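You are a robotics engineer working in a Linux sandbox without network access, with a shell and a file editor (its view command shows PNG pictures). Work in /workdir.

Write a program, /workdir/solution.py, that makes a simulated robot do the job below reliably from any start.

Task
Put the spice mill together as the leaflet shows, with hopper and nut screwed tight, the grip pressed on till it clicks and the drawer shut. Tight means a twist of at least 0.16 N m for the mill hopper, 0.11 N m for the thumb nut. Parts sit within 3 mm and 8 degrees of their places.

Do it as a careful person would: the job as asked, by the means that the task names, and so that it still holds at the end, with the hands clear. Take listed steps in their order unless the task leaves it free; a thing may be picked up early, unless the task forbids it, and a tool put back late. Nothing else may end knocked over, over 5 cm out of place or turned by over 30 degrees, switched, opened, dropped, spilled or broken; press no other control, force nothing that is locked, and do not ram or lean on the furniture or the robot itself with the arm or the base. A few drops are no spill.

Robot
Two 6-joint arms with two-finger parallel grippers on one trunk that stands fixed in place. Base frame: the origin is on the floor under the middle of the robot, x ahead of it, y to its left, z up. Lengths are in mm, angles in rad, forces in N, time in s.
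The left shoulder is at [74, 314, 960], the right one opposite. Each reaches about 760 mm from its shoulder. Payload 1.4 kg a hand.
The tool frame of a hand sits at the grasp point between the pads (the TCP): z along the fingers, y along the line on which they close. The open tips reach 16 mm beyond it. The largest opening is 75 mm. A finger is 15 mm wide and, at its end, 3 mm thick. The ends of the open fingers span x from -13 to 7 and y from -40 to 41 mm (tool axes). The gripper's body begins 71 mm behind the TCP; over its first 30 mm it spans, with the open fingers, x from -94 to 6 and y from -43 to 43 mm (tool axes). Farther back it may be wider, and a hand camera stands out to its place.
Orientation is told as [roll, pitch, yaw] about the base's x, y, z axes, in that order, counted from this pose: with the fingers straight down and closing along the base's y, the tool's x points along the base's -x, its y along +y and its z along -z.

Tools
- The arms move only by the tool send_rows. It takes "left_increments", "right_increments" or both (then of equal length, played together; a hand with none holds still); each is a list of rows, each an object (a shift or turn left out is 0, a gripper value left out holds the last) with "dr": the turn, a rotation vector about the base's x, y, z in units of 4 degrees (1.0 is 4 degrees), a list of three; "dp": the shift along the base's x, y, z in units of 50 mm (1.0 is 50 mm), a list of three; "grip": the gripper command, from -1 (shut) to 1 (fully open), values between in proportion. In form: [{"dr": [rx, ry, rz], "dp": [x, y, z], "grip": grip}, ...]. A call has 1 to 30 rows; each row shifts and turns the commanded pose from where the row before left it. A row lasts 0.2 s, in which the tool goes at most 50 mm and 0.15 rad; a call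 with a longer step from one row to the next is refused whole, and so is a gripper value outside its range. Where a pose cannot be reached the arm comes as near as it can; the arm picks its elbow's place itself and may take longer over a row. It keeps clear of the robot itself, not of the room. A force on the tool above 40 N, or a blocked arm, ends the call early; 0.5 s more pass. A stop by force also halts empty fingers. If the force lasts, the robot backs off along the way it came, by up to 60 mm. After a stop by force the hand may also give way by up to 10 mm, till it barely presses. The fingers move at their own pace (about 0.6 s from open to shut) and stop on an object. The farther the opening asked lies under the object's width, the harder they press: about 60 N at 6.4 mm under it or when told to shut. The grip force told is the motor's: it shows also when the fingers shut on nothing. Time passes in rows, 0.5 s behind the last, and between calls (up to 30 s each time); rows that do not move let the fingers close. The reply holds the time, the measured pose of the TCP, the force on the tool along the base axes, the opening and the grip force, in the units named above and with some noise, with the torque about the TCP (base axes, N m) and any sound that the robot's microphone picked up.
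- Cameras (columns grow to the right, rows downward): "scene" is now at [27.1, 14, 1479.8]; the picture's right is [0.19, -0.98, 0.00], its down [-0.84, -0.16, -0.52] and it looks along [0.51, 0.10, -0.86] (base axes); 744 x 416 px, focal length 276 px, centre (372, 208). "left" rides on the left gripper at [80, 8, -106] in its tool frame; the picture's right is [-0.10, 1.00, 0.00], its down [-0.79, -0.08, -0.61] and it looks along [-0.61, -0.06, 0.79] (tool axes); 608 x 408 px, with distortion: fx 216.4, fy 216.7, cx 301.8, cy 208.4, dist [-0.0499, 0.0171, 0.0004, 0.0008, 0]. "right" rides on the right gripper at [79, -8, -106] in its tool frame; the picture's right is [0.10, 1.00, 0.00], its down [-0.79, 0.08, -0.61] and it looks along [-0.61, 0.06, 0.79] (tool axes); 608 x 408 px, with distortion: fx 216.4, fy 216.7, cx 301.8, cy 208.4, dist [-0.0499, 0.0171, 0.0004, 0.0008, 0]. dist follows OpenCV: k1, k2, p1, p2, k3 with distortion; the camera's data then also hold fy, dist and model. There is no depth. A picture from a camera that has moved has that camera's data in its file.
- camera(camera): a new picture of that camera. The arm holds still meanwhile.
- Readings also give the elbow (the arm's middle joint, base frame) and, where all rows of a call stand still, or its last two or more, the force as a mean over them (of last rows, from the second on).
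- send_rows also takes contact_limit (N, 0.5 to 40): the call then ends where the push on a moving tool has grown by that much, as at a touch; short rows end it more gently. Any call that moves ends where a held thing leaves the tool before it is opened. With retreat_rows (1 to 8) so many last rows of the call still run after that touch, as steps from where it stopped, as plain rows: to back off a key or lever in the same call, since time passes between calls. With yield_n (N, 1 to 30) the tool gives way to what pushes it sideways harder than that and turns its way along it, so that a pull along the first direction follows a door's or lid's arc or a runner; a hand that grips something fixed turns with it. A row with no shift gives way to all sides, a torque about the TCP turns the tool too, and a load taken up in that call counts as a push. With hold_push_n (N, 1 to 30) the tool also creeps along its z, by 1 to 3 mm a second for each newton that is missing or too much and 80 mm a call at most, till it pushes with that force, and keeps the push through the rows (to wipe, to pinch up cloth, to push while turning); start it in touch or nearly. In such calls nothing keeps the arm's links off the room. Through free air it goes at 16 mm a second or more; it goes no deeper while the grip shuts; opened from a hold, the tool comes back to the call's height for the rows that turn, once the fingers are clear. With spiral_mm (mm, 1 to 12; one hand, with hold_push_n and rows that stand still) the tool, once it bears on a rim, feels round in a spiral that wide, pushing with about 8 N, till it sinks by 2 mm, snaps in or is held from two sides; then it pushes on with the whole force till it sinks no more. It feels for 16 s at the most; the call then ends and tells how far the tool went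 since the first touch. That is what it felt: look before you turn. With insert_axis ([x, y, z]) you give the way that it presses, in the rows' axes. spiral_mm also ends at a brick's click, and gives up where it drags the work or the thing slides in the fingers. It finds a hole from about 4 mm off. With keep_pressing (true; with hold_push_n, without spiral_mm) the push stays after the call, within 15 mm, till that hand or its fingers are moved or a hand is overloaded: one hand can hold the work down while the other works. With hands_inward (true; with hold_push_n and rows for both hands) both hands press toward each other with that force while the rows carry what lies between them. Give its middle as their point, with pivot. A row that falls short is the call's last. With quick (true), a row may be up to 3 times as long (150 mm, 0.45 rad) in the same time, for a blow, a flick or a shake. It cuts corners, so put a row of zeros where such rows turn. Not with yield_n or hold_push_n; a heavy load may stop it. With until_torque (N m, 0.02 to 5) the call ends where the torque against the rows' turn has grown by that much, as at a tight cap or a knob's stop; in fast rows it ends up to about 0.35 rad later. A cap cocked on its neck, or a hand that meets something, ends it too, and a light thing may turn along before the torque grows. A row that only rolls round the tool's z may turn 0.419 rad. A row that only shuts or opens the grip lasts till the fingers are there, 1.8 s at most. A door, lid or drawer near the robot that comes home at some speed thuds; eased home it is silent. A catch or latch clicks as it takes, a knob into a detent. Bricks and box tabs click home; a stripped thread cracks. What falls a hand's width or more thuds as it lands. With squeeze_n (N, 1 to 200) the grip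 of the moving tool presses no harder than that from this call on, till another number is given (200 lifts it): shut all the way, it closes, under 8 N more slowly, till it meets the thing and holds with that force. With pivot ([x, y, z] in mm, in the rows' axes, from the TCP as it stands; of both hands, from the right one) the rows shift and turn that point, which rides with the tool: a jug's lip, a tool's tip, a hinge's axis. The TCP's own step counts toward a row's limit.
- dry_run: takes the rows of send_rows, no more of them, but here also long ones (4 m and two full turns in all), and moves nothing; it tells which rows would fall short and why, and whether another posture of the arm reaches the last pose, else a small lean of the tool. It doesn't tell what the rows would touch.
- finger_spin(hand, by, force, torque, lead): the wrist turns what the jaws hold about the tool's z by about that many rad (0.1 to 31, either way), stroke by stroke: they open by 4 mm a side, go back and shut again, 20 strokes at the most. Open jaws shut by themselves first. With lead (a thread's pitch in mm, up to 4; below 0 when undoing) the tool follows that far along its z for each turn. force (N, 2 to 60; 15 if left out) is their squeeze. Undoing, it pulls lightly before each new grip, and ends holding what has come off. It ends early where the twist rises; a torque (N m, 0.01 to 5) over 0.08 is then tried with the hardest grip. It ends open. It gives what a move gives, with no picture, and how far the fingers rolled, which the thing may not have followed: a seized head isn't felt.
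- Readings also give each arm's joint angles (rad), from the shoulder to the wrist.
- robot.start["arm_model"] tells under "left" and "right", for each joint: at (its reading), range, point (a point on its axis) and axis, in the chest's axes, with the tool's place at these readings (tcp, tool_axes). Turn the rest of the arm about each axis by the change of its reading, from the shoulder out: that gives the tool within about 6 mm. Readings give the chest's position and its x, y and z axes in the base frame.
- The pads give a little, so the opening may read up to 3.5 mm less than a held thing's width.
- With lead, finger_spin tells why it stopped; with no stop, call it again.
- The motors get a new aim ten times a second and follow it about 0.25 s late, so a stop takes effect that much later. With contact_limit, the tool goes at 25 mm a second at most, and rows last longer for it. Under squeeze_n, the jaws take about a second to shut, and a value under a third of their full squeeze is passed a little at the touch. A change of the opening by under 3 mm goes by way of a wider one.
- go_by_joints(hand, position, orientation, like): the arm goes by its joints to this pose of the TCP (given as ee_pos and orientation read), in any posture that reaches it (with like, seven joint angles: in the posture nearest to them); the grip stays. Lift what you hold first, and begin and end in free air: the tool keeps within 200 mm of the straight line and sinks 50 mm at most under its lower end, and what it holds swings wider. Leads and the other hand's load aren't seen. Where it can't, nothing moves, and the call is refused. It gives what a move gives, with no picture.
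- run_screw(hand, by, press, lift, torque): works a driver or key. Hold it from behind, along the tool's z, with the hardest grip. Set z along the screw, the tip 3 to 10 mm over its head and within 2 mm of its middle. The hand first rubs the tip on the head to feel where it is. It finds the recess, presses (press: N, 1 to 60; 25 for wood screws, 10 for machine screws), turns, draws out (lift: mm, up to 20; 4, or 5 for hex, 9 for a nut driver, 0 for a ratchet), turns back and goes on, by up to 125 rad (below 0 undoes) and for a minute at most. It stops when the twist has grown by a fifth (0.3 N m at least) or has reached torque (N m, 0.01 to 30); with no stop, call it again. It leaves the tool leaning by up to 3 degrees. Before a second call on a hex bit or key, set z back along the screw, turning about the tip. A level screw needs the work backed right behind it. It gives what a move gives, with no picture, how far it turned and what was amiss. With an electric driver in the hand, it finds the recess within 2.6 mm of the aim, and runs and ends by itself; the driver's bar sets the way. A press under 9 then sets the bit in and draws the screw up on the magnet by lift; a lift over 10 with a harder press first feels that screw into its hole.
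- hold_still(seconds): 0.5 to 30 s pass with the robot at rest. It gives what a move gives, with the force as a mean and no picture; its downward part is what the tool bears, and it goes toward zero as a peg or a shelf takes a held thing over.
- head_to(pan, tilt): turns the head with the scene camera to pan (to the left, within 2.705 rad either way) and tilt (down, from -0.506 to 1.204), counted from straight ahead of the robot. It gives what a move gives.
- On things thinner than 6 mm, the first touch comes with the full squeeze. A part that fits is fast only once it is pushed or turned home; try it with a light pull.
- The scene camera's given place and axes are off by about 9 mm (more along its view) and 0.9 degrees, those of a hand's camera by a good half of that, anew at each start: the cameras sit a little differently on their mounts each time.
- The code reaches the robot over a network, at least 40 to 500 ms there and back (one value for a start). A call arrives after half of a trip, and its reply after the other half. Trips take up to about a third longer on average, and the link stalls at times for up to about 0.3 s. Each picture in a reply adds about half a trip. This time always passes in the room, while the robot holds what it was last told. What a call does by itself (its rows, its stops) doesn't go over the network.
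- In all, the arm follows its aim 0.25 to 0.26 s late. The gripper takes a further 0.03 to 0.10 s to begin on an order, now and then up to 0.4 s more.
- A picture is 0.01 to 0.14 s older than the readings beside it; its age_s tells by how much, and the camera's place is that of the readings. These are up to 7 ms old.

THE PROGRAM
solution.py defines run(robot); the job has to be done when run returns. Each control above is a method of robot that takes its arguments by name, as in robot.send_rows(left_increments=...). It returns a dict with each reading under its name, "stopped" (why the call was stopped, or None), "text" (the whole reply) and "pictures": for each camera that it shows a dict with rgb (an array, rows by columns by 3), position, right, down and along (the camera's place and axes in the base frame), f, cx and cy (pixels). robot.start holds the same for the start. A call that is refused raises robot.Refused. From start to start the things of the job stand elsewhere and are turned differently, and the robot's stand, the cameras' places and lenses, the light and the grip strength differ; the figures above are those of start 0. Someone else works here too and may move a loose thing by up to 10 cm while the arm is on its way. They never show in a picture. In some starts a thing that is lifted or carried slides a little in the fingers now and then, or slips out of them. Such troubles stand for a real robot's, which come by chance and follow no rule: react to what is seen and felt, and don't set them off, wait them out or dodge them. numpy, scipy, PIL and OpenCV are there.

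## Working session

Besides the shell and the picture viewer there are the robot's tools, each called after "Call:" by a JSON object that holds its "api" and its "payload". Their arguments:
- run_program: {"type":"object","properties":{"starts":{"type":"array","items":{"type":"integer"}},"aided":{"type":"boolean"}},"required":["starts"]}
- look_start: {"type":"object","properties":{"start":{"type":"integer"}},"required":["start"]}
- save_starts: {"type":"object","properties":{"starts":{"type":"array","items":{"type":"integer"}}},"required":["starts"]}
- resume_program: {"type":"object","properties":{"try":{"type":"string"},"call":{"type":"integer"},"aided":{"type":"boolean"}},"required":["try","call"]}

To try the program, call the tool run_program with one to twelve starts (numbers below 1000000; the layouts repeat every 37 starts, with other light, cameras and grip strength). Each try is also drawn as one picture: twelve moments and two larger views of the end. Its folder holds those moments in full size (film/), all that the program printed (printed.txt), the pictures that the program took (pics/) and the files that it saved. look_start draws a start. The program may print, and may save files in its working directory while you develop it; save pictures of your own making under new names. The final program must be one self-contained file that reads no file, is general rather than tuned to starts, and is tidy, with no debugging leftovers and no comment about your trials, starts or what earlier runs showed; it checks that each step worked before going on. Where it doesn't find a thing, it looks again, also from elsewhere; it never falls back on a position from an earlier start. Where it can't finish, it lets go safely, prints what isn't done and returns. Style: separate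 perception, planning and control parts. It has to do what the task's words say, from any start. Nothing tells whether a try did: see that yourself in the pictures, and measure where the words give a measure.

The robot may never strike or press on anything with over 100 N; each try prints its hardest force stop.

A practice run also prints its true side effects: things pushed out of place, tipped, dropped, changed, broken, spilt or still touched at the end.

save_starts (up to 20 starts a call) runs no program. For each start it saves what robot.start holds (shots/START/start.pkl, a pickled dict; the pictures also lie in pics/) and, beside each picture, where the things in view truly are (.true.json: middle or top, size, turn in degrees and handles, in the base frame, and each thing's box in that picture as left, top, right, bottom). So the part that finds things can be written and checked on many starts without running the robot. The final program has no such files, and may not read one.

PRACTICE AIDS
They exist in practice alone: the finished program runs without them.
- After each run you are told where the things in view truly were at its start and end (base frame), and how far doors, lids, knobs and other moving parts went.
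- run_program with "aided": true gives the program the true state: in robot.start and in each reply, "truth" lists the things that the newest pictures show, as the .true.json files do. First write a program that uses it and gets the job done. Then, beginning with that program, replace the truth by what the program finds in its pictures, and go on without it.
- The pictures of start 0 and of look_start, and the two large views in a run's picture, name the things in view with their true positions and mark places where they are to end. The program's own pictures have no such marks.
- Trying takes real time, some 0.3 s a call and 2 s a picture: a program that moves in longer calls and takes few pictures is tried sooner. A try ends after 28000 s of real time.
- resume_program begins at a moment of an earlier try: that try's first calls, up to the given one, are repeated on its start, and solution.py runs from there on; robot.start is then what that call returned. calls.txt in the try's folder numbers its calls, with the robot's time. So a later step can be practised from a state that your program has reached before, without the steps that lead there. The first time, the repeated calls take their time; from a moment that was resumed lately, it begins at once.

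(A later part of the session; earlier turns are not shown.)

```bash
cd /workdir; sed -n 420,810p src/p6_job.py
```

```text
            self.mover.rise(arm, self.lift_for(move.part, move.start))
            if not move.mounts:
                self.put_down(arm, move.end)
            elif part is drawer:
                self.insert_drawer(arm, move.end)
            else:
                self.fasten(arm, self.put_on(arm, move.end))
        raise Setback(f"the {part.name} doesn't get to the mill")

    def lift_for(self, part, frame):
        """How far a part has to rise to come free of whatever guides it."""
        local = inv(self.world.case) @ frame
        seat = self.world.seat(part)
        if norm((local - seat)[:2, 3]) < 25 and part is not drawer:
            return max(HOVER, seat[2, 3] + part.entry + 15 - local[2, 3])
        return HOVER

    def plan(self, part):
        """The next move toward mounting a part, which may be to set another one aside."""
        world, mover = self.world, self.mover
        in_lane = [other for other, fit in world.loose.items() if part is drawer
                   and other not in (drawer, spindle) and world.in_lane(other.shape, fit.frame)]
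        spaces = goals = mover.spaces(part)
        if part is crank:
            world.crank_turn = plan_crank_turn(spaces, world)
        if part is nut:
            _, name, _, beside = plan_steadying(spaces, world.case @ world.mounted[crank])
            goals = {name: beside} if name else spaces
        here = world.loose[part].frame
        neighbours = sorted((other for other in world.loose if other not in (part, spindle)),
                            key=lambda other: norm(world.loose[other].frame[:3, 3] - here[:3, 3]))
        around = [(Shape(box((-110, 110), (-110, 110), (-60, 60), UNKNOWN)), pose(here[:3, 3]))]
        for moved in in_lane + [part] + neighbours[:2]:
            for spare in (9.0, 4.5):
                lift = self.lift_for(moved, world.loose[moved].frame)
                move = (plan_move(spaces, world, part, lift, goals, spare=spare) if moved is part else
                        plan_move(mover.spaces(moved), world, moved, lift, avoid=around, spare=spare))
                if move:
                    return move
        raise Impasse(f"no way to bring the {part.name} to the mill")

    def take(self, arm, move):
        """Takes hold as planned; False if the part turns out to lie so that a new plan is due."""
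        world, part, grasp = self.world, move.part, move.grasp
        self.mover.park(self.body.other(arm))
        arm.open(max(grasp.gap, 50))
        self.mover.travel(arm, shifted(move.start @ grasp.frame, HOVER * Z))
        if not self.observer.sight_lying(arm, part):
            return False
        found = world.loose[part].frame
        found = aligned(move.start, found) if part.is_round else found
        change = step_between(move.start, found, apply(found, part.shape.middle))
        floor, free = self.mover.space(arm, part).clearances(arm.kin.inverse(found @ grasp.frame)[None], grasp.gap)
        if norm(change[:3]) > 12 or norm(change[3:]) > 0.3 or not (floor[0] > -3 and free[0] > 0):
            return False
        self.pinch(arm, part, found, grasp, max(0, -floor[0]))
        self.observer.lose(part)
        return True

    @staticmethod
    def come_down(arm, target, gap):
        """Lowers the empty hand onto a pose; gives by how much it misses that."""
        arm.open(gap)
        arm.settle(shifted(target, 20 * Z), 2.0)
        arm.glide(target)
        if 1.8 < norm((arm.pose - target)[:3, 3]) < 8:
            arm.learn_sag()
            arm.glide(target)
        miss = (arm.pose - target)[:3, 3]
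        if norm(miss) > 4.5:
            raise Setback("the fingers met something on their way down")
        return miss

    def pinch(self, arm, part, frame, grasp, higher=0.0):
        """Comes down on a part from above and shuts the fingers on it."""
        target = shifted(frame @ grasp.frame, higher * Z)
        miss = self.come_down(arm, target, grasp.gap)
        in_tool = target[:3, :3].T @ (miss + higher * Z)
        arm.close_on(part, grasp.frame @ pose(in_tool * [1, 0, 1]), grasp.hold.width)
        spy.picked(self.world, arm, miss)  #dev

    def carry(self, arm, frame):
        """Takes the held part to a pose in free air."""
        part = arm.part
        try:
            self.mover.travel(arm, frame @ arm.grasp)
        finally:
            self.observer.last_seen[part] = arm.pose[:3, 3]

    def put_down(self, arm, rest):
        world, part = self.world, arm.part
        self.carry(arm, shifted(rest, 35 * Z))
        self.observer.sight_held(arm, self.body.look(arm.name))
        target = (aligned(arm.held_pose, rest) if part.is_round else rest) @ arm.grasp
        if arm.kin.slack(arm.kin.inverse(target)) < 0:
            target = shifted(arm.pose, (BOARD_TOP - apply(arm.held_pose, part.shape.corners)[:, 2].min()) * Z)
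        arm.settle(shifted(target, 10 * Z), 2.5)
        arm.glide(shifted(target, -3 * Z), pace=8)
        upright = rest[2, 2] > 0.99
        world.loose[part] = Fit(target @ inv(arm.grasp), floor=BOARD_TOP, play=0.004 if upright else 0.1)
        arm.release()
        self.mover.rise(arm, HOVER)
        if not upright:
            self.observer.sight_lying(arm, part)

    def put_away(self, arm):
        """Lays the held part on the nearest free spot that the arm can reach with it."""
        part = arm.part
        rests = np.concatenate([rest_poses(self.world, part, [roll])
                                for roll in (0,) * (part is not spindle) + part.rolls])
        rests = variants(part, rests).reshape(-1, 4, 4)
        grasp = Grasp(part.holds[0], 0, min(75, arm.width + 14), arm.grasp)
        costs = pick_costs(self.mover.space(arm), [grasp], rests, (0, HOVER), 0.75)[0]
        costs += norm(rests[:, :3, 3] - arm.pose[:3, 3], axis=1) / 200 + 3 * (1 - rests[:, 2, 2])
        if not np.isfinite(costs).any():
            raise Impasse(f"no place to put the {part.name} down")
        self.put_down(arm, rests[costs.argmin()])

    def sight_seat(self, arm):
        """Looks at the held part and the mill.  Gives the case's pose as seen, and the pose that
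        the part is to go to: its seat, or for the drawer the start of its way in."""
        world, part, view = self.world, arm.part, self.body.look(arm.name)
        self.observer.sight_held(arm, view)
        case = self.observer.sight_mill(view)
        goal = case @ world.seat(part)
        if arm.held_pose[2, 2] < 0.5:
            raise Setback(f"the {part.name} is the wrong way up")
        if part is drawer:
            goal = drawer_way(case, drawer_side(world.case, arm.kin))[0]
        if part is grip:
            self.observer.sight_crank(view, case)
            goal[:3, 3] = apply(case @ world.mounted[crank], (grip.seat - crank.seat)[:3, 3])
        return case, aligned(arm.held_pose, goal) if part.is_round else goal

    def line_up(self, arm, height):
        """Holds the part this high over its goal, and looks until a picture shows it there."""
        for _ in range(3):
            case, goal = self.sight_seat(arm)
            change = step_between(arm.held_pose, shifted(goal, height * Z), arm.pose[:3, 3])
            if norm(change[:2]) < 6 and abs(change[2]) < 8 and norm(change[3:]) < 0.07:
                break
            arm.settle(shifted(goal, height * Z) @ arm.grasp, 2.5)
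        return case, goal

    def insert_drawer(self, arm, start):
        """Slides the drawer into its opening as far as the fingers that hold it allow."""
        world = self.world
        self.carry(arm, shifted(start, HOVER * Z))
        arm.settle(shifted(start, 20 * Z) @ arm.grasp, 3)
        for _ in range(3):
            case, _ = self.line_up(arm, 20)
            way = drawer_way(case, drawer_side(world.case, arm.kin)) @ arm.grasp
            free = np.isfinite(self.mover.space(arm).costs(way, 75))
            way = way[:7 + int(free[7]) + int(free[7:].all())]
            arm.settle(shifted(way[0], 3 * Z))
            arm.glide(*way, shifted(way[-1], 2 * case[:3, 1]), pace=3.5)
            out = drawer.seat[1, 3] - (inv(case) @ arm.held_pose)[1, 3]
            spy.log("drawer out %.1f way %d F %s" % (out, len(way), arm.reading("ft_force")))  #dev
            if out < DRAWER.high[1] - 15:
                world.mounted[drawer] = shifted(drawer.seat, -out * Y)
                arm.release()
                return self.mover.rise(arm, HOVER)
            arm.glide(shifted(arm.pose, -8 * case[:3, 1]), way[0], shifted(way[0], 20 * Z), pace=6)
        raise Setback("the drawer doesn't go into its opening")

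    def shut_drawer(self):
        """Pushes the drawer in by its knob until it stops where it is shut."""
        world, observer = self.world, self.observer
        for _ in range(4):
            out = drawer.seat[1, 3] - world.mounted[drawer][1, 3]
            name, grasp, left = plan_shutting(self.mover.spaces(drawer), world.case, out)
            if name is None:
                raise Impasse("the drawer's knob is out of reach")
            arm = self.body.arms[name]
            self.mover.park(self.body.other(arm))
            arm.open(max(grasp.gap, 55))
            self.mover.travel(arm, shifted(world.case @ world.mounted[drawer] @ grasp.frame, HOVER * Z))
            view = self.body.look(name)
            case = observer.sight_mill(view)
            fit = observer.sight_mounted(view, case, drawer)
            spy.log("knob %s gap %.0f p%.0f left %.0f: seen %.2f %s, thought out %.1f" % (name, grasp.gap, np.degrees(grasp.pitch), left, fit.score, fit.frame[:3, 3].round(1), out))  #dev
            point = np.array(grasp.hold.point)
            at = apply(fit.frame if fit.score > 0.4 else world.mounted[drawer], point) - point
            out = self.push_drawer(arm, case, at, grasp, left)
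            shut = not left and out < 3.5
            world.mounted[drawer] = drawer.seat if shut else shifted(drawer.seat, -max(out, 2) * Y)
            self.mover.rise(arm, HOVER)
            if shut:
                return
        raise Setback("the drawer doesn't shut")

    def push_drawer(self, arm, case, at, grasp, left):
        """Pushes the drawer from this place until it is `left` short of shut; gives how far out it stays."""
        if grasp.gap:
            self.pinch(arm, drawer, case @ pose(at), grasp)
        else:
            self.come_down(arm, case @ pose(at - 5 * Y) @ grasp.frame, 0)
        held = arm.grasp if arm.part else grasp.frame
        depths = np.linspace(at[1] + 3, drawer.seat[1, 3] + (-left if left else 12), 5)
        heights = drawer.seat[2, 3] + np.array([1, 2, 2, 2, 2 if left else 5])
        arm.glide(*(case @ pose(np.c_[0 * depths, depths, heights]) @ held), pace=6)
        out = drawer.seat[1, 3] - (inv(case) @ arm.pose @ inv(held))[1, 3]
        spy.log("pushed: out %.1f F %s" % (out, arm.reading("ft_force")))  #dev
        if arm.part:
            arm.release()
        else:
            arm.glide(shifted(arm.pose, -8 * case[:3, 1]))
        return out

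    def put_on(self, arm, end):
        """Takes the held part over the mill and lets it down, feeling about where it meets an
        edge.  Gives the pose in which it has come to rest."""
        part = arm.part
        self.carry(arm, shifted(end, (part.entry + 30) * Z))
        arm.settle(shifted(end, (part.entry + 14) * Z) @ arm.grasp, 4)
        _, seat = self.line_up(arm, part.entry + 14)
        landing, top = part.thread.length if part.thread else 0, part.entry + 4
        ahead = level(heading(-arm.pose[:3, 0]))
        for count, (forth, aside) in enumerate(SEARCH_PATTERN):
            aim = shifted(seat, forth * ahead + aside * np.cross(Z, ahead))
            self.descend(arm, aim, top, landing)
            spy.log("  lower %.1f %.1f: %.1f F %s" % (forth, aside, self.height(arm, seat), arm.reading("ft_force")))  #dev
            if part is crank and 3 < self.height(arm, seat) < 18:
                self.find_square(arm, aim)
            if part is grip and self.height(arm, seat) < 13:
                self.press_grip(arm, aim)
            if self.height(arm, seat) > landing + 2.8 and count % 4 < 2:
                _, seat = self.sight_seat(arm)
                spy.log("  seen at %s" % (arm.held_pose - seat)[:3, 3].round(1))  #dev
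            if self.height(arm, seat) < landing + 2.8:
                return shifted(seat, self.height(arm, seat) * Z)
            top = min(self.height(arm, seat) + 4, part.entry + 4)
            arm.glide(shifted(arm.pose, 6 * Z))
        raise Setback(f"the {part.name} doesn't go down to its seat")

    @staticmethod
    def height(arm, seat):
        return (arm.held_pose - seat)[2, 3]

    def descend(self, arm, seat, top, bottom):
        """Lets the held part straight down between two heights, or until something holds it up."""
        arm.settle(shifted(seat, top * Z) @ arm.grasp)
        for height in np.linspace(top, bottom, int((top - bottom) / 25) + 2)[1:]:
            arm.glide(shifted(seat, (height - 6 * (height == bottom)) * Z) @ arm.grasp, pace=8)
            if self.height(arm, seat) > height + 4:
                break

    def find_square(self, arm, seat):
        """Turns the crank to and fro on the spindle's square until it drops, and back again."""
        seated, axis, angle = seat @ arm.grasp, seat[:3, 3], 0.0
        low, high = self.mover.space(arm).free_turn(shifted(seated, 8 * Z), axis, arm.gap)
        for end in (min(high, 0.9), max(low, -0.9), min(high, 1.7), max(low, -1.7), 0.0):
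            dropped = self.height(arm, seat) < 8
            end = 0.0 if dropped else end
            angles = np.linspace(angle, end, int(abs(end - angle) / (0.14 if dropped else 0.06)) + 2)
            arm.glide(*revolved(shifted(seated, (-2 if dropped else 5) * Z), angles, axis))
            spy.log("  square %.2f: %.1f" % (end, self.height(arm, seat)))  #dev
            angle = end
            if end == 0:
                break
        arm.glide(shifted(seated, -6 * Z))

    def press_grip(self, arm, seat):
        """Presses harder and harder until the grip is heard to click."""
        for depth in (12, 20, 30):
            if self.body.heard("snap", 3):
                return
            arm.glide(shifted(seat, -depth * Z) @ arm.grasp, pace=5)
            spy.log("  press %d: %.1f %s" % (depth, self.height(arm, seat), self.body.sounds[-1]))  #dev

    def fasten(self, arm, rest):
        """Makes the held part fast where it rests on the mill, lets go of it, and checks it."""
        world, part = self.world, arm.part
        if part.thread:
            self.screw(arm, rest)
        if part is grip:
            self.swing_crank(arm, rest)
        world.mounted[part] = world.seat(part)
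        arm.release()
        view = self.body.look(arm.name)
        self.mover.rise(arm, max(35, BOARD_TOP + 205 - arm.pose[2, 3]) if spindle in world.mounted else 40)
        self.verify(view, part)

    def screw(self, arm, rest):
        """Screws the held part tight; the other hand steadies the crank for the nut."""
        world, part, start = self.world, arm.part, rest @ arm.grasp
        world.screwed.setdefault(part, 0.0)
        helper = self.steady_crank(arm) if part is nut else None
        low, high = self.mover.space(arm).free_turn(start, rest[:3, 3], min(75, arm.width + 13))
        spy.log("strokes %.2f %.2f" % (low, high))  #dev
        if high - low < 0.4:
            raise Setback(f"there is no room to turn the {part.name}")
        tight = Screwing(arm, start, rest[:3, 3], max(low, -2.0), min(high, 2.0), world.screwed).run()
        if not tight:
            if part is hopper and self.comes_off(arm):
                del world.screwed[part]
            raise Setback(f"the {part.name} doesn't get tight")
        if helper:
            arm.follow([arm.q + arm.sag])
            helper.open(36)
            helper.glide(helper.pose @ pose(-HOVER * Z))

    @staticmethod
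    def comes_off(arm):
        """Whether a light pull lifts the held part.  Not for the nut: the spindle would come along."""
        before = arm.pose[2, 3]
        arm.glide(shifted(arm.pose, 14 * Z))
        return arm.pose[2, 3] > before + 4

    def steady_crank(self, arm):
        """Puts the other hand's fingers on both sides of the crank's end."""
        world, helper = self.world, self.body.other(arm)
        spaces = {arm.name: self.mover.space(arm), helper.name: self.mover.space(helper)}
        _, _, frame, _ = plan_steadying(spaces, world.case @ world.mounted[crank], arm.name)
        if frame is None:
            raise Setback("the crank can't be steadied")
        on_crank = inv(world.case @ world.mounted[crank]) @ frame
        helper.open(44)
        self.mover.travel(helper, frame @ pose(-HOVER * Z))
        view = self.body.look(helper.name)
        case = self.observer.sight_mill(view)
        self.observer.sight_crank(view, case)
        frame = case @ world.mounted[crank] @ on_crank
        helper.open(36)
        helper.settle(frame @ pose(-22 * Z), 2.5)
        helper.settle(frame, 1.8)
        helper.open(23)
        return helper

    def swing_crank(self, arm, rest):
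        """Takes the crank round by its grip toward the direction that the leaflet shows."""
        world = self.world
        if abs(world.crank_turn) > 0.035:
            start = shifted(rest, -Z) @ arm.grasp
            axis = rest[:3, 3] - world.case[:3, :3] @ world.seat(grip)[:3, 3]
            angle = np.clip(-world.crank_turn, *self.mover.space(arm, crank).free_turn(start, axis, 44))
            arm.glide(*revolved(start, np.linspace(0, angle, int(abs(angle) / 0.1) + 2), axis))
            world.crank_turn += rotvec(arm.pose @ inv(start))[2]
            world.mounted[crank] = world.seat(crank)
            spy.log("swung to %.1f" % np.degrees(world.crank_turn))  #dev

    def verify(self, view, part):
        """Checks in a picture that a part sits on its seat; if not, it counts as loose there."""
        world, observer = self.world, self.observer
        case = observer.sight_mill(view)
        fit = observer.sight_mounted(view, case, part)
        off, tilt = (fit.frame - world.seat(part))[:3, 3], angle_between(fit.frame[:3, 2], Z)
        spy.verified(world, part, fit, off, tilt)  #dev
        if fit.score > FOUND and off[2] > 4 and not part.thread and part is not spindle:
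            del world.mounted[part]
            world.loose[part] = Fit(world.case @ fit.frame, play=0.05)
            raise Setback(f"the {part.name} is not on its seat")
        if part is crank:
            observer.sight_crank(view, case)

    def inspect(self):
        """A last look at the drawer, which is shut again if it has crept out."""
        world, observer = self.world, self.observer
        front = apply(world.case @ drawer.seat, KNOB[0].point)
        arm = min(self.body.arms.values(), key=lambda arm: abs(unit(front - arm.kin.base) @ world.case[:3, 1] - 0.3))
        for view in observer.look_at(front, 220, 0, [arm]):
            fit = observer.sight_mounted(view, observer.sight_mill(view), drawer)
            out = (drawer.seat - fit.frame)[1, 3]
            spy.log("INSPECT drawer %.2f out %.1f" % (fit.score, out))  #dev
            if fit.score > 0.4 and out > 4:
                world.mounted[drawer] = shifted(drawer.seat, -out * Y)
                self.shut_drawer()

    def stand_clear(self):
        """Empties the hands and takes them away from the things."""
        try:
            self.free_hands()
        except (Setback, Impasse):
            pass
        for arm in self.body.arms.values():
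            try:
                self.mover.park(arm)
            except Setback:
                self.mover.rise(arm, 60)


def run(robot):
    assembler = Assembler(robot)
    try:
        assembler.assemble()
        print("The spice mill is put together.")
    except (Impasse, Setback, robot.Refused) as reason:
        missing = ", ".join(part.name for part in PARTS if part not in assembler.done)
        print(f"Not finished: {reason}. Not done: {missing or 'shutting the drawer'}.")
    assembler.stand_clear()
    spy.end(assembler)  #dev
```

```bash
cd /workdir; cat src/p2_models.py
```

```text
# ======================================================================================
# Models of the things and of the robot
# ======================================================================================

TABLE_TOP, BOARD_TOP = 740.0, 752.0
UNKNOWN, CREAM, SLATE, BLACK, REDWOOD, BEECH, BRASS, RED, IRON, STEEL = range(10)

BOARD = Shape(box((-170, 170), (-320, 320), (-0.1, 0), CREAM))
FURNITURE = Shape(box((-170, 170), (-320, 320), (-40, 0), CREAM),
                  box((-900, 900), (-1500, 1500), (-300, -12), SLATE))
# Lowest and highest x and y of the part of the table that things can lie on, from the board.
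TABLE = np.array([[-210.0, -475.0], [240.0, 560.0]])
BLOCK = Shape(box((-22.2, 22.2), (-22.2, 22.2), (0, 14), BEECH))
BLOCK_ON_BOARD, BLOCK_FLOOR = pose([90, 160, 0]), 6.0
LEAFLET = Shape(Hull([[x + 0.25 * z, y, z] for x in (200, 400) for y in (-250, 250)
                      for z in (-12, 280)], UNKNOWN))

# The case stands on its origin, under the mill's axis; the drawer goes in along its y.
CASE = Shape(box((-69.6, 69.6), (-74.6, 64.6), (0.8, 12.1), BLACK),
             box((-52, -29.4), (-52, 52), (12.1, 66.5), REDWOOD),
             box((29.4, 52), (-52, 52), (12.1, 66.5), REDWOOD),
             box((-29.4, 29.4), (-52, 52), (52, 66.5), REDWOOD),
             box((-29.4, 29.4), (39, 52), (12.1, 52), REDWOOD),
             box((-58, 58), (-58, 58), (66.5, 76.2), REDWOOD),
             Lathe([(3.4, 76.2), (24.75, 76.2), (24.75, 88), (21.75, 88), (21.75, 76.5),
                    (3.4, 76.5)], BLACK))
DRAWER = Shape(box((-28.2, -24.2), (0, 88), (0, 38.5), BEECH),
               box((24.2, 28.2), (0, 88), (0, 38.5), BEECH),
               box((-24.2, 24.2), (0, 4), (0, 38.5), BEECH),
               box((-24.2, 24.2), (84, 88), (0, 38.5), BEECH),
               box((-24.2, 24.2), (4, 84), (0, 4), BEECH),
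               box((-29, 29), (-8, 0), (0, 44), REDWOOD),
               Lathe([(0, 0), (4, 0), (4, 8), (9, 11), (9, 17), (6, 21), (0, 21)], BRASS,
                     pose([0, -8, 22.6], about(0, np.pi / 2))))
RING = Shape(Lathe([(14.2, 0), (21, 0), (21, 24), (17.4, 24)], IRON))
SPINDLE = Shape(Lathe([(0, 0), (3, 0), (3, 8), (14, 8), (14, 11.8), (7.1, 27.7), (5.08, 27.7),
                       (5.08, 88.3), (3.7, 88.3), (3.7, 102), (2.9, 102), (2.9, 113), (0, 113)],
                      STEEL))
HOPPER = Shape(Lathe([(25, 0), (29, 0), (29, 50), (26, 50), (26, 31), (18, 25), (18, 11.5),
                      (25, 11.5)], BRASS))
COVER = Shape(Lathe([(5.5, 0), (25, 0), (25, 4), (29, 4), (29, 7.7), (10.65, 10.2), (10.65, 21),
                     (5.5, 21)], BLACK))
COLLAR = Shape(Lathe([(5.45, 0), (14.7, 0), (14.7, 10.8), (5.45, 10.8)], RED))
CRANK_REACH, CRANK_DROOP = 70.0, 0.09
CRANK = Shape(Lathe([(4, 0), (11, 0), (11, 14), (4, 14)], BLACK),
              box((9, 62), (-5.6, 5.6), (0.8, 9.3), BLACK),
              Lathe([(0, 0.3), (10, 0.3), (10, 10.2), (0, 10.2)], BLACK, pose(CRANK_REACH * X)),
              Lathe([(0, 10.2), (3.9, 10.2), (3.9, 27.5), (0, 27.5)], STEEL, pose(CRANK_REACH * X)))
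NUT = Shape(Lathe([(3.5, 0), (12, 0), (12, 13.3), (9.2, 18.5), (0, 21.3), (0, 10), (3.5, 10)], BRASS))
GRIP = Shape(Lathe([(4, 0), (8.9, 0), (8.9, 20), (14, 24), (14, 34), (8.3, 39), (0, 39), (0, 18),
                    (4, 18)], BEECH))


@dataclass(eq=False)
class Hold:
    """A way to pinch a part: the point between the pads, and how far beyond the TCP it lies."""
    point: tuple
    width: float
    depth: float
    spins: tuple = (0.0,)
    cost: float = 0.0


@dataclass(eq=False)
class Thread:
    """A right-hand thread, the twist (N m) that it is tightened to, and in what steps (rad)."""
    length: float
    lead: float
    twist: float
    step: float

    @property
    def angle(self):
        return 2 * np.pi * self.length / self.lead


@dataclass(eq=False)
class Part:
    """A loose part.  `seat` is its place in the case's frame, and from `entry` above that on it
    is guided.  `rolls` are the turns about its x in which it can also lie."""
    name: str
    shape: Shape
    seat: np.ndarray
    entry: float
    holds: tuple
    rolls: tuple
    is_round: bool = True
    thread: Thread = None


ALONG, ACROSS = (0.0, np.pi), (np.pi / 2, -np.pi / 2)
SIDE, HEAD = np.pi / 2, np.pi
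drawer = Part("drawer", DRAWER, pose([0, -52, 12.3]), 80,
              (Hold((0, 10, 26), 56.4, 6, ACROSS), Hold((0, 28, 26), 56.4, 6, ACROSS, 0.3),
               Hold((0, 48, 26), 56.4, 6, ACROSS, 0.4), Hold((0, 72, 26), 56.4, 6, ACROSS, 1.0),
               Hold((0, -2, 38), 12, 11, ALONG, 2.0), Hold((0, 86, 30), 4, 8, ALONG, 2.5)),
              (SIDE, -SIDE, HEAD), False)
ring = Part("ring burr", RING, pose(76.3 * Z), 12,
            (Hold((0, 0, 20), 42, 11), Hold((0, 0, 12), 42, 10, cost=0.8)), (SIDE, HEAD))
spindle = Part("spindle", SPINDLE, pose(68.3 * Z), 32,
               (Hold((0, 0, 70), 10.2, 4), Hold((0, 0, 50), 10.2, 10, cost=0.8)), (1.68,))
hopper = Part("hopper", HOPPER, pose(77 * Z), 104, (Hold((0, 0, 38), 58, 4),), (SIDE, HEAD),
              thread=Thread(5, 2.5, 0.36, 0.028))
cover = Part("cover", COVER, pose(122.5 * Z), 59,
             (Hold((0, 0, 18), 21.3, 11), Hold((0, 0, 6.5), 58, 11, cost=2.0)), (2.5,))
collar = Part("collar", COLLAR, pose(143.3 * Z), 38, (Hold((0, 0, 8), 29.4, 11),), (SIDE,))
crank = Part("crank", CRANK, pose(156.3 * Z), 25,
             (Hold((24, 0, 8), 11.2, 11, ALONG), Hold((42, 0, 8), 11.2, 11, ALONG, 0.4),
              Hold((0, 0, 9), 20.4, 11, tuple(np.radians([-157.5, -22.5, 22.5, 157.5])), 0.6),
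              Hold((CRANK_REACH, 0, 20), 7.8, 11, ACROSS, 1.8)),
             (-2.2, 2.2), False)
nut = Part("thumb nut", NUT, pose(170 * Z), 12, (Hold((0, 0, 10), 23.2, 11),), (SIDE, HEAD),
           thread=Thread(6, 1.0, 0.23, 0.07))
grip = Part("grip", GRIP, pose([CRANK_REACH, 0, 164]), 20, (Hold((0, 0, 29), 28, 7),), (1.36, HEAD))
KNOB = tuple(Hold((0, -24, 22.6), 18, 11, tuple(np.add(ACROSS, skew)), 2 * abs(skew))
             for skew in (0, -0.3, 0.3))
PARTS = (drawer, ring, spindle, hopper, cover, collar, crank, nut, grip)

# A finger's outline at five heights: z, x of its front, x of its back, inner face, thickness.
FINGER = [(16, 5.7, -4.3, 0, 3), (6, 5.7, -13.5, -0.2, 4.55), (-16, 7.9, -32.3, 0.8, 7.4),
          (-44, 6.3, -58.2, 2.7, 21.1), (-60, 6, -94, 2.7, 24)]
# Balls (x, y, z, radius) that cover one finger, from its inner face, and the rest of the hand.
FINGER_BALLS = np.array([
    (-2.5, 1.5, 14, 2), (4, 1.5, 14, 2), (-11, 2, 6, 2.5), (-4, 2, 6, 2.5), (3.5, 2, 6, 2.5),
    (-20, 3, -5, 3), (-8, 3, -5, 3), (4, 3, -5, 3), (-29, 4, -16, 4), (-12, 4, -16, 4),
    (4, 4, -16, 4), (-41, 6, -30, 5), (-20, 7, -30, 6), (0, 8, -30, 7), (-54, 7, -44, 6),
    (-28, 10, -44, 9), (-4, 12, -44, 11), (-86, 6, -60, 10), (-60, 10, -60, 12),
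    (-32, 12, -60, 14), (-8, 14, -60, 14)])
HAND_BALLS = np.array(
    [(x, y, -92, 23) for x in (-72, -44, -16) for y in (-22, 22)]
    + [(-44, 0, -125, 42), (-44, 0, -166, 42), (25, 0, -125, 18), (55, 0, -128, 18)]
    + [(x, y, z, 16) for x, z in ((79, -121), (94, -109)) for y in (-15, 15)])


@functools.cache
def fingers(gap, levels=4, spare=0):
    """Both fingers in the tool frame, optionally grown by a spare margin."""
    solids = []
    for side in (-1, 1):
        outlines = [[(x, side * (gap / 2 + y), z + spare)
                     for x, y in ((front + spare, inner - spare), (back - spare, inner - spare),
                                  (front + spare, thick + spare), (back - spare, 3 + spare))]
                    for z, front, back, inner, thick in FINGER[:levels]]
        solids += [Hull(a + b, BLACK) for a, b in zip(outlines, outlines[1:])]
    return Shape(*solids)


@functools.cache
def hand_shape(gap):
    """All that the hand may hide from its own camera."""
    return Shape(*fingers(gap, 5, 0.7).solids, box((-96, 8), (-55, 55), (-170, -58), BLACK))


def hand_balls(gap):
    finger = FINGER_BALLS + [0, gap / 2, 0, 0]
    return np.vstack([finger, finger * [1, -1, 1, 1], HAND_BALLS])


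DOWN = np.diag([-1.0, 1, -1])
SHOULDER, UPPER_ARM, FOREARM, WRIST_LINK = 20.0, 264.0, np.array([245.0, 0, 60]), 74.0
WRIST_TO_TCP = np.array([44, 0, 166.27])
JOINT_LOW = np.array([-2.5, -1.536, 0.5, -1.536, -1.536, -2.059])
JOINT_HIGH = np.array([2.5, 2.059, 3.054, 1.536, 1.536, 2.059])
JOINT_LEVERS = np.array([450, 450, 350, 240, 170, 100])


def tool(position, yaw=0.0, pitch=0.0, roll=0.0):
    """Tool poses; with pitch the fingers lean from straight down toward the heading yaw."""
    return pose(position, about(2, yaw) @ about(1, -np.asarray(pitch)) @ about(0, roll) @ DOWN)


class Kinematics:
    """One arm as it is read, and the errors by which it truly lies elsewhere."""

    # Spread of the errors: six joint offsets, the shoulder's sag, and a shift of the whole arm.
    SPREAD = np.array([0.012, 0.012, 0.015, 0.04, 0.035, 0.045, 0.007, 8, 8, 8])

    def __init__(self, given_base, given_mount):
        self.given_base, self.given_mount = given_base, given_mount
        self.mount, self.errors = given_mount, np.zeros(len(self.SPREAD))

    @property
    def base(self):
        return self.given_base + self.errors[7:]

    def chain(self, q):
        """Tool poses and the places of elbow and wrist motor, for stacks of joint angles."""
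        pan, shoulder, elbow, bend, tilt, roll = np.moveaxis(q, -1, 0)
        plane = about(2, pan)
        at_elbow = self.base + plane @ X * SHOULDER + plane @ about(1, shoulder) @ Z * UPPER_ARM
        at_motor = at_elbow + plane @ about(1, shoulder + elbow - np.pi / 2) @ FOREARM
        link = plane @ about(1, shoulder + elbow + bend - np.pi)
        rotation = link @ about(0, tilt) @ about(2, roll) @ DOWN
        position = at_motor - link @ Z * WRIST_LINK + rotation @ WRIST_TO_TCP
        return pose(position, rotation), at_elbow, at_motor

    def forward(self, q):
        return self.chain(q)[0]

    def inverse(self, frames):
        """Joint angles for stacks of tool poses; NaN where the arm is too short."""
        rotation = frames[..., :3, :3]
        wrist = frames[..., :3, 3] - rotation @ WRIST_TO_TCP - self.base
        pan = np.arctan2(wrist[..., 1], wrist[..., 0])
        rest = about(2, -pan) @ rotation @ DOWN
        lean = np.arctan2(rest[..., 0, 2], rest[..., 2, 2])
        tilt = -np.arcsin(np.clip(rest[..., 1, 2], -1, 1))
        roll = np.arctan2(rest[..., 1, 0], rest[..., 1, 1])
        out = np.hypot(wrist[..., 0], wrist[..., 1]) + WRIST_LINK * np.sin(lean) - SHOULDER
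        up = wrist[..., 2] + WRIST_LINK * np.cos(lean)
        fore = norm(FOREARM)
        with np.errstate(invalid="ignore"):
            fold = np.arccos((out ** 2 + up ** 2 - UPPER_ARM ** 2 - fore ** 2) / (2 * UPPER_ARM * fore))
        shoulder = np.arctan2(out, up) - np.arctan2(fore * np.sin(fold), UPPER_ARM + fore * np.cos(fold))
        elbow = fold + np.arctan2(FOREARM[2], FOREARM[0])
        return np.stack([pan, shoulder, elbow, lean + np.pi - shoulder - elbow, tilt, roll], -1)

    def deviation(self, q):
        return self.errors[:6] + self.errors[6] * np.sin(q[..., 1:2]) * np.eye(6)[1]

    def true_pose(self, read):
        q = self.inverse(shifted(read, self.errors[7:]))
        return self.forward(q + self.deviation(q))

    def aim_for(self, true):
        """The pose to command so that the tool truly comes to this one."""
        q = self.inverse(true)
        return shifted(self.forward(q - self.deviation(q)), -self.errors[7:])

    def slack(self, q):
        """How far true joint angles are from the nearest limit; negative beyond it."""
        read = q - self.deviation(q)
        slack = np.minimum(np.minimum(read - JOINT_LOW, JOINT_HIGH - read).min(-1), q[..., 2] - 0.45)
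        return np.nan_to_num(slack, nan=-1.0)

    def balls(self, q, gap):
        """Centres and radii of the balls that cover hand and forearm."""
        frames, elbow, motor = self.chain(q)
        hand = hand_balls(gap)
        arm = np.stack([elbow + share * (motor - elbow) for share in (0, 0.3, 0.55, 0.8, 1)], -2)
        return np.concatenate([apply(frames, hand[:, :3]), arm], -2), np.r_[hand[:, 3], [48] * 5]
```

```bash
cd /workdir; cat src/p4_planning.py
```

```text
# ======================================================================================
# Planning
# ======================================================================================

HOVER = 45.0
TURN_STEP = np.pi / 12
TURNS = np.arange(-12, 12) * TURN_STEP
EASY_PITCH = 0.55
REGRASP_COST = 3.0
NO_LOAD = np.zeros((0, 3))
CHANCE = np.random.default_rng(0)
# The robot's own stand: its plate, its mast, and the feet of the two arms.
STAND = Shape(box((-300, 173), (-480, 480), (0, 843), UNKNOWN),
              box((-300, 50), (-60, 60), (843, 1600), UNKNOWN),
              *(box((-20, 130), (y - 65, y + 65), (843, 1010), UNKNOWN) for y in (-300, 300)))
DRAWER_LANE = Shape(box((-60, 60), (-200, -52), (-20, 80), UNKNOWN))
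# The drawer goes in with one corner first.  The middle of its rear end against the opening:
# how far in, how far aside and how far up it is, and the drawer's turn.
DRAWER_WAY = np.array([(-14, 4, -1, 0.17), (-1, 4, -1, 0.17), (1, -6, -1, 0.17), (4, -5, -1, 0.08),
                       (6, -4, -1, 0), (12, -2, -1, 0), (24, 0, 0, 0), (36, 0, 0, 0), (50, 0, 0, 0)])


class World:
    """Where the things are: loose parts as fits, mounted ones as poses in the case's frame.
    `screwed` holds the angle by which each threaded part has been turned on."""

    def __init__(self):
        self.board = self.case = None
        self.loose, self.mounted, self.screwed = {}, {}, {}
        self.crank_turn = 0.0

    def things(self, *without, case=None):
        """Shapes and poses of all things but these; `case` moves the mill elsewhere."""
        case = self.case if case is None else case
        fixed = [] if self.board is None else [(LEAFLET, self.board),
                                               (BLOCK, self.board @ BLOCK_ON_BOARD)]
        fixed += [] if case is None or CASE in without else [(CASE, case)]
        placed = {part: fit.frame for part, fit in self.loose.items()}
        placed.update({part: case @ seat for part, seat in self.mounted.items()})
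        return fixed + [(part.shape, frame) for part, frame in placed.items() if part not in without]

    def knows(self, part):
        return part in self.loose or part in self.mounted

    def mill(self):
        """The case with the parts that are fast in it as one shape, and what it is made of."""
        parts = [part for part in (drawer, ring, hopper, cover, collar)
                 if part in self.mounted and norm(self.mounted[part][:3, 3] - part.seat[:3, 3]) < 1]
        return Shape(*CASE.solids, *(solid.placed(self.mounted[part]) for part in parts
                                     for solid in part.shape.solids)), [CASE] + parts

    def seat(self, part):
        return spun(self.crank_turn) @ part.seat if part in (crank, grip) else part.seat

    def on_thread(self, part):
        """The pose in the case's frame to which a part has been screwed down."""
        left = max(0.0, 1 - self.screwed[part] / part.thread.angle)
        return shifted(part.seat, left * part.thread.length * Z)

    def in_lane(self, shape, frames):
        points = apply(inv(self.case) @ frames, shape.skin(15))
        return (DRAWER_LANE.distance(points.reshape(-1, 3), 1) < 0).reshape(points.shape[:-1]).any(-1)


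class Space:
    """The room that an arm has among the things and the balls that cover the other arm.
    `whim` adds chance to the costs, so that a plan that has failed is not made again."""
    MARGIN = 22.0

    def __init__(self, kin, board, things, other_arm, whim=0.0):
        self.kin, self.board, self.things, self.other_arm, self.whim = kin, board, things, other_arm, whim

    def clearances(self, q, gap, load=NO_LOAD):
        """For a stack of postures: how far arm and load are from the table, and from all else.
        Balls far from the fingertips count as larger, as their place is less sure."""
        centres, radii = self.kin.balls(q, gap)
        tips = self.kin.forward(q)
        radii = radii + 0.035 * np.clip(norm(centres[0] - tips[0, :3, 3], axis=1) - 40, 0, 200)
        centres = np.concatenate([apply(tips, load), centres], 1)
        radii = np.r_[np.zeros(len(load)), radii]
        points, sizes = centres.reshape(-1, 3), np.tile(radii, len(q))

        def from_thing(shape, frame):
            gaps = shape.distance(apply(inv(frame), points), sizes + self.MARGIN) - sizes
            return gaps.reshape(len(q), -1)

        free = from_thing(STAND, np.eye(4))[:, :-5].min(1)
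        for thing in self.things:
            free = np.minimum(free, from_thing(*thing).min(1))
        others, other_radii = self.other_arm
        near = norm(tips[:, None, :3, 3] - others, axis=2).min(1) < 380
        if near.any():
            gaps = cdist(centres[near].reshape(-1, 3), others) - other_radii - 8
            free[near] = np.minimum(free[near], (gaps.min(1).reshape(-1, len(radii)) - radii).min(1))
        floor = np.full(len(q), np.inf) if self.board is None else from_thing(FURNITURE, self.board).min(1)
        return floor, np.minimum(free, self.MARGIN)

    def costs(self, frames, gap):
        """How awkward each tool pose is; infinite where it can't be taken."""
        q = self.kin.inverse(frames.reshape(-1, 4, 4))
        slack, costs = self.kin.slack(q), np.full(len(q), np.inf)
        reached = np.flatnonzero(slack > 0.04)
        for batch in np.array_split(reached, len(reached) // 400 + 1) if len(reached) else ():
            floor, free = self.clearances(q[batch], gap)
            awkward = 3 * np.exp(-abs(free) / 3) + 2 * np.exp(-slack[batch] / 0.1) + 0.1 * q[batch, 5] ** 2
            costs[batch] = np.where((floor > -0.5) & (free > 1), awkward, np.inf)
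        costs += self.whim * (CHANCE.random() + CHANCE.random(len(costs)) / 2)
        return costs.reshape(frames.shape[:-2])

    def route(self, start, goal, gap, load=NO_LOAD):
        """Postures that lead to the goal by straight moves of the joints, or None."""
        ends = np.array([start, goal])
        at_ends = np.minimum(*self.clearances(ends, gap, load)) - 1.5
        shares = np.linspace(0, 1, 31)[1:, None]

        def legs(a, b):
            """Length of each leg and how much too close it comes to anything."""
            q = (a[:, None] + shares * (b - a)[:, None]).reshape(-1, 6)
            free, away = np.minimum(*self.clearances(q, gap, load)), norm(q[:, None] - ends, axis=2)
            wanted, least = (np.minimum((at_ends + growth * away).min(1), most)
                             for growth, most in ((40, self.MARGIN - 1), (5, 9)))
            lack = np.where(free < least, np.inf, np.maximum(wanted - free, 0))
            return norm((a - b) * JOINT_LEVERS, axis=-1) + 50 * lack.reshape(-1, len(shares)).max(1)

        direct = norm((start - goal) * JOINT_LEVERS)
        routes = [(legs(ends[:1], ends[1:])[0], [goal])]
        if routes[0][0] > direct + 50:
            stops = self.stops_between(ends, gap, load)
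            there, onward = legs(ends[:1], stops), legs(stops, ends[1:])
            routes.append(((there + onward).min() + 50, [stops[(there + onward).argmin()], goal]))
            if min(cost for cost, _ in routes) > direct + 300:
                firsts, lasts = (np.argsort(costs + 2 * (1050 - self.kin.forward(stops)[:, 2, 3]).clip(0))[:12]
                                 for costs in (there, onward))
                a, b = np.array(list(itertools.product(firsts, lasts))).T
                costs = there[a] + legs(stops[a], stops[b]) + onward[b] + 100
                routes.append((costs.min(), [stops[a[costs.argmin()]], stops[b[costs.argmin()]], goal]))
        cost, postures = min(routes, key=lambda route: route[0])
        return postures if np.isfinite(cost) else None

    def stops_between(self, ends, gap, load):
        """Postures in free air to go by: above both ends, and strewn along the way."""
        above = shifted(self.kin.forward(ends), np.array([25, 50, 80, 120, 170])[:, None, None] * Z)
        chance = np.random.default_rng(0)
        strewn = ends[0] + chance.uniform(-0.2, 1.2, (600, 1)).clip(0, 1) * (ends[1] - ends[0])
        strewn += chance.random((600, 1)) * chance.normal((0, -0.4, 0, 0, 0, 0), (0.2, 0.4, 0.4, 0.4, 0.3, 0.3),
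                                                          (600, 6))
        above, strewn = (q[self.kin.slack(q) > 0.04] for q in (self.kin.inverse(above).reshape(-1, 6), strewn))
        return np.vstack([above, strewn[np.minimum(*self.clearances(strewn, gap, load)) > 15][:90]])

    def free_turn(self, frame, centre, gap):
        """The lowest and highest angle by which the tool can revolve about an upright line."""
        angles = np.radians(np.arange(4, 200, 4))
        return [sign * np.r_[0, angles][np.argmin(np.r_[np.isfinite(
            self.costs(revolved(frame, sign * angles, centre), gap)), False])] for sign in (-1, 1)]


def viewpoints(space, point, ranges):
    """Tool poses from which the hand's camera sees a point, with range, bearing and elevation."""
    options = np.array(list(itertools.product(ranges, np.arange(-1.2, 1.3, 0.3), (0.6, 0.85, 1.1),
                                              (-0.3, 0, 0.3), (-0.2, 0, 0.2))))
    reach, bearing, elevation, aside, roll = options.T
    yaw = bearing + heading(point - space.kin.base)
    eyes = point + reach[:, None] * np.c_[-np.cos(yaw) * np.cos(elevation),
                                          -np.sin(yaw) * np.cos(elevation), np.sin(elevation)]
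    frames = tool(eyes, yaw + aside, np.pi / 2 - elevation - 0.25, roll) @ pose(-space.kin.mount[:3, 3])
    easy = space.costs(frames, 75) < 0.9
    return frames[easy], options[easy]


def lookout(space, point, reach, bearing):
    """The viewpoint nearest to this range and bearing, and how far off that it is."""
    frames, options = viewpoints(space, point, (reach, reach + 50, reach + 100))
    offness = norm((options - [reach, bearing, 1.0, 0, 0]) / [150, 1, 0.5, 0.6, 0.4], axis=1)
    for index in np.argsort(offness):
        eye = apply(frames[index], space.kin.mount[:3, 3])
        line = eye + np.linspace(0, 0.75, 30)[:, None] * (point - eye)
        if all(shape.distance(apply(inv(frame), line), 20).min() > 15
               for shape, frame in space.things if shape in (CASE, LEAFLET)):
            return offness[index], frames[index]
    return np.inf, None


def calibration_views(space, point, count):
    """Viewpoints that together tell most about the errors of the arm's joints."""
    frames, options = viewpoints(space, point, (230, 290, 350))
    q, slopes = space.kin.inverse(frames), []
    for nudge in np.diag(Kinematics.SPREAD[:7]):
        offsets = nudge[:6] + nudge[6] * np.sin(q[:, 1:2]) * np.eye(6)[1]
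        motion = space.kin.forward(q + offsets) @ np.linalg.inv(frames)
        slopes.append(np.c_[apply(motion, point[None])[:, 0] - point,
                            Rotation.from_matrix(motion[:, :3, :3]).as_rotvec() / 0.005])
    slopes += [np.tile(row, (len(q), 1)) for row in np.diag([10, 10, 0, 0, 0, 4])[[0, 1, 5]]]
    slopes = np.stack(slopes, -1)
    gains = slopes.swapaxes(1, 2) @ slopes
    chosen = [norm((options - [290, 0, 0.85, 0, 0]) / [200, 1, 1, 1, 1], axis=1).argmin()]
    while len(chosen) < count:
        chosen.append(np.linalg.slogdet(np.eye(10) + gains[chosen].sum(0) + gains)[1].argmax())
    return frames[chosen[:1] + sorted(chosen[1:], key=lambda index: q[index, 5])]


@dataclass(eq=False)
class Grasp:
    """The tool's pose in a part's frame, and how far the fingers open for it."""
    hold: Hold
    pitch: float
    gap: float
    frame: np.ndarray


@dataclass
class Move:
    """One arm takes a part from one pose to another; `mounts` if that is its way into the mill."""
    part: Part
    arm: str
    grasp: Grasp
    start: np.ndarray
    end: np.ndarray
    mounts: bool
    cost: float


def grasps_of(part, spare, holds=None):
    found = []
    for hold in holds or part.holds:
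        gap = min(75.0, hold.width + 2 * spare)
        balls = hand_balls(gap)
        for spin, pitch in itertools.product(hold.spins, TURNS):
            frame = tool(hold.point, spin, pitch) @ pose(-hold.depth * Z)
            if (part.shape.distance(apply(frame, balls[:, :3]), 60) > balls[:, 3] + 2).all():
                found.append(Grasp(hold, pitch, gap, frame))
    return found


def variants(part, frames):
    """All poses that are the same for this part, along a new last axis of the stack."""
    return frames[..., None, :, :] @ spun(TURNS if part.is_round else np.zeros(1))


def pick_costs(space, grasps, frames, lifts, slant):
    """For each grasp and each pose of a lying part: how awkward it is to take or leave it so."""
    costs = np.full((len(grasps),) + frames.shape[:-2], np.inf)
    for row, grasp in zip(costs, grasps):
        tools = frames @ grasp.frame
        pitch = np.arctan2(-tools[..., 2, 0], -tools[..., 2, 2])
        usable = (pitch > -0.75) & (pitch < 1.1) & (abs(tools[..., 2, 1]) < slant)
        for lift in lifts:
            cost = space.costs(shifted(tools[usable], lift * Z), grasp.gap)
            row[usable] = cost if lift == lifts[0] else np.maximum(row[usable], cost)
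            usable &= np.isfinite(row)
        row += 0.7 * abs(pitch - EASY_PITCH) + 1.5 * abs(tools[..., 2, 1]) + grasp.hold.cost
    return costs


def run_lengths(free):
    """For each entry on a circle of turns: how many free ones lie in a row with it."""
    rolled = [[np.roll(free, way * k, -1) for k in range(free.shape[-1])] for way in (-1, 1)]
    return np.maximum(np.cumprod(rolled, 1).sum((0, 1)) - 1, 0)


def drawer_way(case, side):
    depth, aside, up, turn = DRAWER_WAY.T
    rear = pose(np.c_[-side * aside, depth - 52, drawer.seat[2, 3] + up], about(2, side * turn))
    return case @ rear @ pose(-DRAWER.high[1] * Y)


def drawer_side(case, kin):
    """The drawer is first turned toward the line from the shoulder."""
    return np.sign(wrap(heading(case[:3, 3] - kin.base) - heading(case[:3, 1]), np.pi) + 1e-6)


def mount_costs(space, world, part, grasps):
    """For each grasp: how awkward it is to mount the part with it, and the part's pose for that."""
    if part is drawer:
        way = drawer_way(world.case, drawer_side(world.case, space.kin))
        ends, ways = way[:1], np.array([[shifted(way[0], HOVER * Z), way[0], way[4], way[6]]])
    else:
        seat = world.case @ world.seat(part)
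        ends = seat @ spun(TURNS)
        ways = shifted(ends[:, None], np.array([0, part.entry / 2, part.entry + 30])[:, None] * Z)
    costs = np.array([space.costs(ways @ grasp.frame, grasp.gap).max(1) if abs(grasp.pitch) < 1.4
                      else np.full(len(ways), np.inf) for grasp in grasps])
    if part.thread or part is crank:
        room = run_lengths(np.isfinite(costs))
        costs += np.where(room > 3, 16 / np.maximum(room, 1), np.inf)
    if part is crank:
        costs[:, TURNS != 0] = np.inf
    if part is drawer:
        costs += [[0.8 * np.isinf(space.costs(way[7:] @ grasp.frame, grasp.gap)).sum()] for grasp in grasps]
    costs += np.array([[1.2 * abs(grasp.pitch - EASY_PITCH) + 3 * (grasp.pitch > 1.1)
                        + grasp.hold.cost * (1 + grasp.hold.cost)] for grasp in grasps])
    return costs.min(1), ends[costs.argmin(1)]


def rest_poses(world, part, rolls, avoid=()):
    """Poses on free spots of the board in which a part can be put down."""
    spots = apply(world.board, np.mgrid[-135:140:45, -280:290:40, 0:1].reshape(3, -1).T)
    rotations = np.concatenate([about(2, np.zeros(1) if part.is_round and roll in (0, HEAD) else TURNS)
                                @ about(0, roll) for roll in rolls])
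    shape = part.shape
    offsets = -(rotations @ shape.middle) * [1, 1, 0]
    offsets[:, 2] = -(rotations[:, 2] @ shape.corners.T).min(1)
    frames = pose(spots[:, None] + offsets, rotations).reshape(-1, 4, 4)
    points = apply(frames, shape.skin(15))
    free = (abs(apply(inv(world.board), points)[..., :2]) < BOARD.high[:2] - 12).all((1, 2))
    for other, frame in world.things(part) + list(avoid):
        gaps = other.distance(apply(inv(frame), points[free].reshape(-1, 3)), 30)
        free[free] = gaps.reshape(-1, points.shape[1]).min(1) > 24
    if part is not drawer and drawer not in world.mounted:
        free &= ~world.in_lane(shape, frames)
    frames = frames[free]
    return frames[np.random.default_rng(0).permutation(len(frames))[:500]]


def canonical(part, frame):
    """A round part's pose, spun so that its x is level."""
    return frame @ spun(np.arctan2(-frame[2, 0], frame[2, 1])) if part.is_round else frame


def plan_move(spaces, world, part, lift, mount_spaces=None, avoid=(), spare=9.0):
    """The first move on the easiest way to mount a part, putting it down in between if need be.
    Without `mount_spaces` the part is only to be set aside, clear of `avoid`."""
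    grasps = grasps_of(part, spare)
    starts = variants(part, canonical(part, world.loose[part].frame))
    picks = {arm: pick_costs(space, grasps, starts, (0, 15, lift), 0.75) for arm, space in spaces.items()}
    goals = {arm: mount_costs(space, world, part, grasps) for arm, space in (mount_spaces or {}).items()}

    def best(onward, mounts):
        moves = []
        for arm, (costs, ends) in onward.items():
            totals = picks[arm].min(1) + costs
            index = totals.argmin()
            moves.append(Move(part, arm, grasps[index], starts[picks[arm][index].argmin()],
                              ends[index], mounts, totals[index]))
        return moves

    moves = best(goals, True)
    if min((move.cost for move in moves), default=np.inf) > REGRASP_COST + 2.5:
        rolls = [] if part is spindle else [0]
        tilt = angle_between(starts[0, :3, 2], Z)
        rolls += [part.rolls[0]] * int(tilt > 1) + [SIDE + 0.2] * int(tilt > 2.2)
        rests = variants(part, rest_poses(world, part, rolls, avoid)) if rolls else []
        if len(rests):
            moves += best(via_rests(spaces, grasps, rests, goals, starts[0]), False)
    move = min(moves, key=lambda move: move.cost, default=None)
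    return move if move and np.isfinite(move.cost) else None


def via_rests(spaces, grasps, rests, goals, start):
    """For each arm and grasp: the cost of going on by way of a rest, and the part's pose there."""
    tables = {arm: pick_costs(space, grasps, rests, (0, HOVER), 0.1) for arm, space in spaces.items()}
    least = {arm: table.min(2) for arm, table in tables.items()}
    toll = REGRASP_COST + norm(rests[:, 0, :3, 3] - start[:3, 3], axis=1) / 600
    to_go = {arm: goals[arm][0] if arm in goals else np.full(len(grasps), np.inf) for arm in spaces}
    onward = toll if goals else toll + np.abs(rests[:, 0, 2, 2] - 1)
    for _ in range(3 if goals else 0):
        onward = toll + np.min([(least[arm] + to_go[arm][:, None]).min(0) for arm in spaces], axis=0)
        to_go = {arm: np.minimum(to_go[arm], (least[arm] + onward).min(1)) for arm in spaces}
    found = {}
    for arm, table in tables.items():
        totals = (table + onward[:, None]).reshape(len(grasps), -1)
        found[arm] = totals.min(1), rests.reshape(-1, 4, 4)[totals.argmin(1)]
    return found


def knob_pushes():
    """Ways to set the shut fingers against the end of the drawer's knob."""
    hold, balls = Hold((0, -29, 22.6), 0, 6, cost=2.5), hand_balls(0)
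    for spin, pitch in itertools.product(TURNS[::2], TURNS[12:17]):
        for frame in shifted(tool(hold.point, spin, pitch) @ pose(-hold.depth * Z), -np.arange(12)[:, None] * Y):
            if (DRAWER.distance(apply(frame, balls[:, :3]), 60) > balls[:, 3]).all():
                yield Grasp(hold, pitch, 0, frame)
                break


def plan_shutting(spaces, case, out):
    """The arm and the grasp that best push the drawer in from this far out, and how far out that
    leaves it.  While it would droop, it has to be held."""
    outs = np.linspace(out, 0, 9)
    frames = case @ shifted(drawer.seat, -outs[:, None] * Y)
    frames = np.concatenate([shifted(frames[:1], HOVER * Z), frames])
    grasps = grasps_of(drawer, 8, KNOB + drawer.holds[:1]) + list(knob_pushes() if out < 55 else ())
    best = (np.inf, None, None, None)
    for (arm, space), grasp in itertools.product(spaces.items(), grasps):
        costs = np.maximum.accumulate(space.costs(frames @ grasp.frame, grasp.gap))[3:]
        costs += 0.7 * abs(grasp.pitch - EASY_PITCH) + grasp.hold.cost + 4 * (outs[2:] > 0) + outs[2:] / 10
        best = min(best, (costs.min(), arm, grasp, outs[2:][costs.argmin()]), key=lambda option: option[0])
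    return best[1:]


def plan_steadying(spaces, crank_frame, turner=None):
    """Which arm turns the nut, and the tool pose with which the other one straddles the end of
    the crank meanwhile.  Also gives the number of turn steps that this leaves to the first."""
    best = (0, None, None, None)
    seat = crank_frame @ inv(crank.seat) @ nut.seat @ spun(TURNS)
    turning = np.array([seat @ grasp.frame for grasp in grasps_of(nut, 6) if 0.5 < grasp.pitch < 1.1])
    for (name, space), (helper, helper_space) in itertools.permutations(spaces.items()):
        for turn, pitch in itertools.product(TURNS[9:16], (0.6, 0.9, 1.2)) if helper != turner else ():
            frame = crank_frame @ tool([CRANK_REACH, 0, 5], np.pi + turn, pitch) @ pose(-6 * Z)
            cost = helper_space.costs(np.array([frame, frame @ pose(-HOVER * Z)]), 36).max()
            if np.isfinite(cost):
                balls = helper_space.kin.balls(helper_space.kin.inverse(frame), 24)
                beside = Space(space.kin, space.board, space.things, balls)
                room = run_lengths(np.isfinite(beside.costs(turning, 36))).max()
                best = max(best, (room - cost - abs(turn), name, frame, beside), key=lambda option: option[0])
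    return best


def plan_crank_turn(spaces, world):
    """The crank's direction: as on the leaflet, or the nearest in which the arms can work."""
    ratings = {}
    for turn in sorted(TURNS[::2], key=abs):
        trial = copy.copy(world)
        trial.crank_turn = turn
        frame = world.case @ trial.seat(crank)
        mount = min(mount_costs(space, trial, crank, grasps_of(crank, 9))[0].min() for space in spaces.values())
        beside = {arm: Space(space.kin, space.board, space.things + [(CRANK, frame)], space.other_arm)
                  for arm, space in spaces.items()}
        ratings[turn] = min(plan_steadying(beside, frame)[0] - 7, 4 - mount) if mount < np.inf else -np.inf
        if ratings[turn] > 0:
            break
    return max(ratings, key=ratings.get)
```

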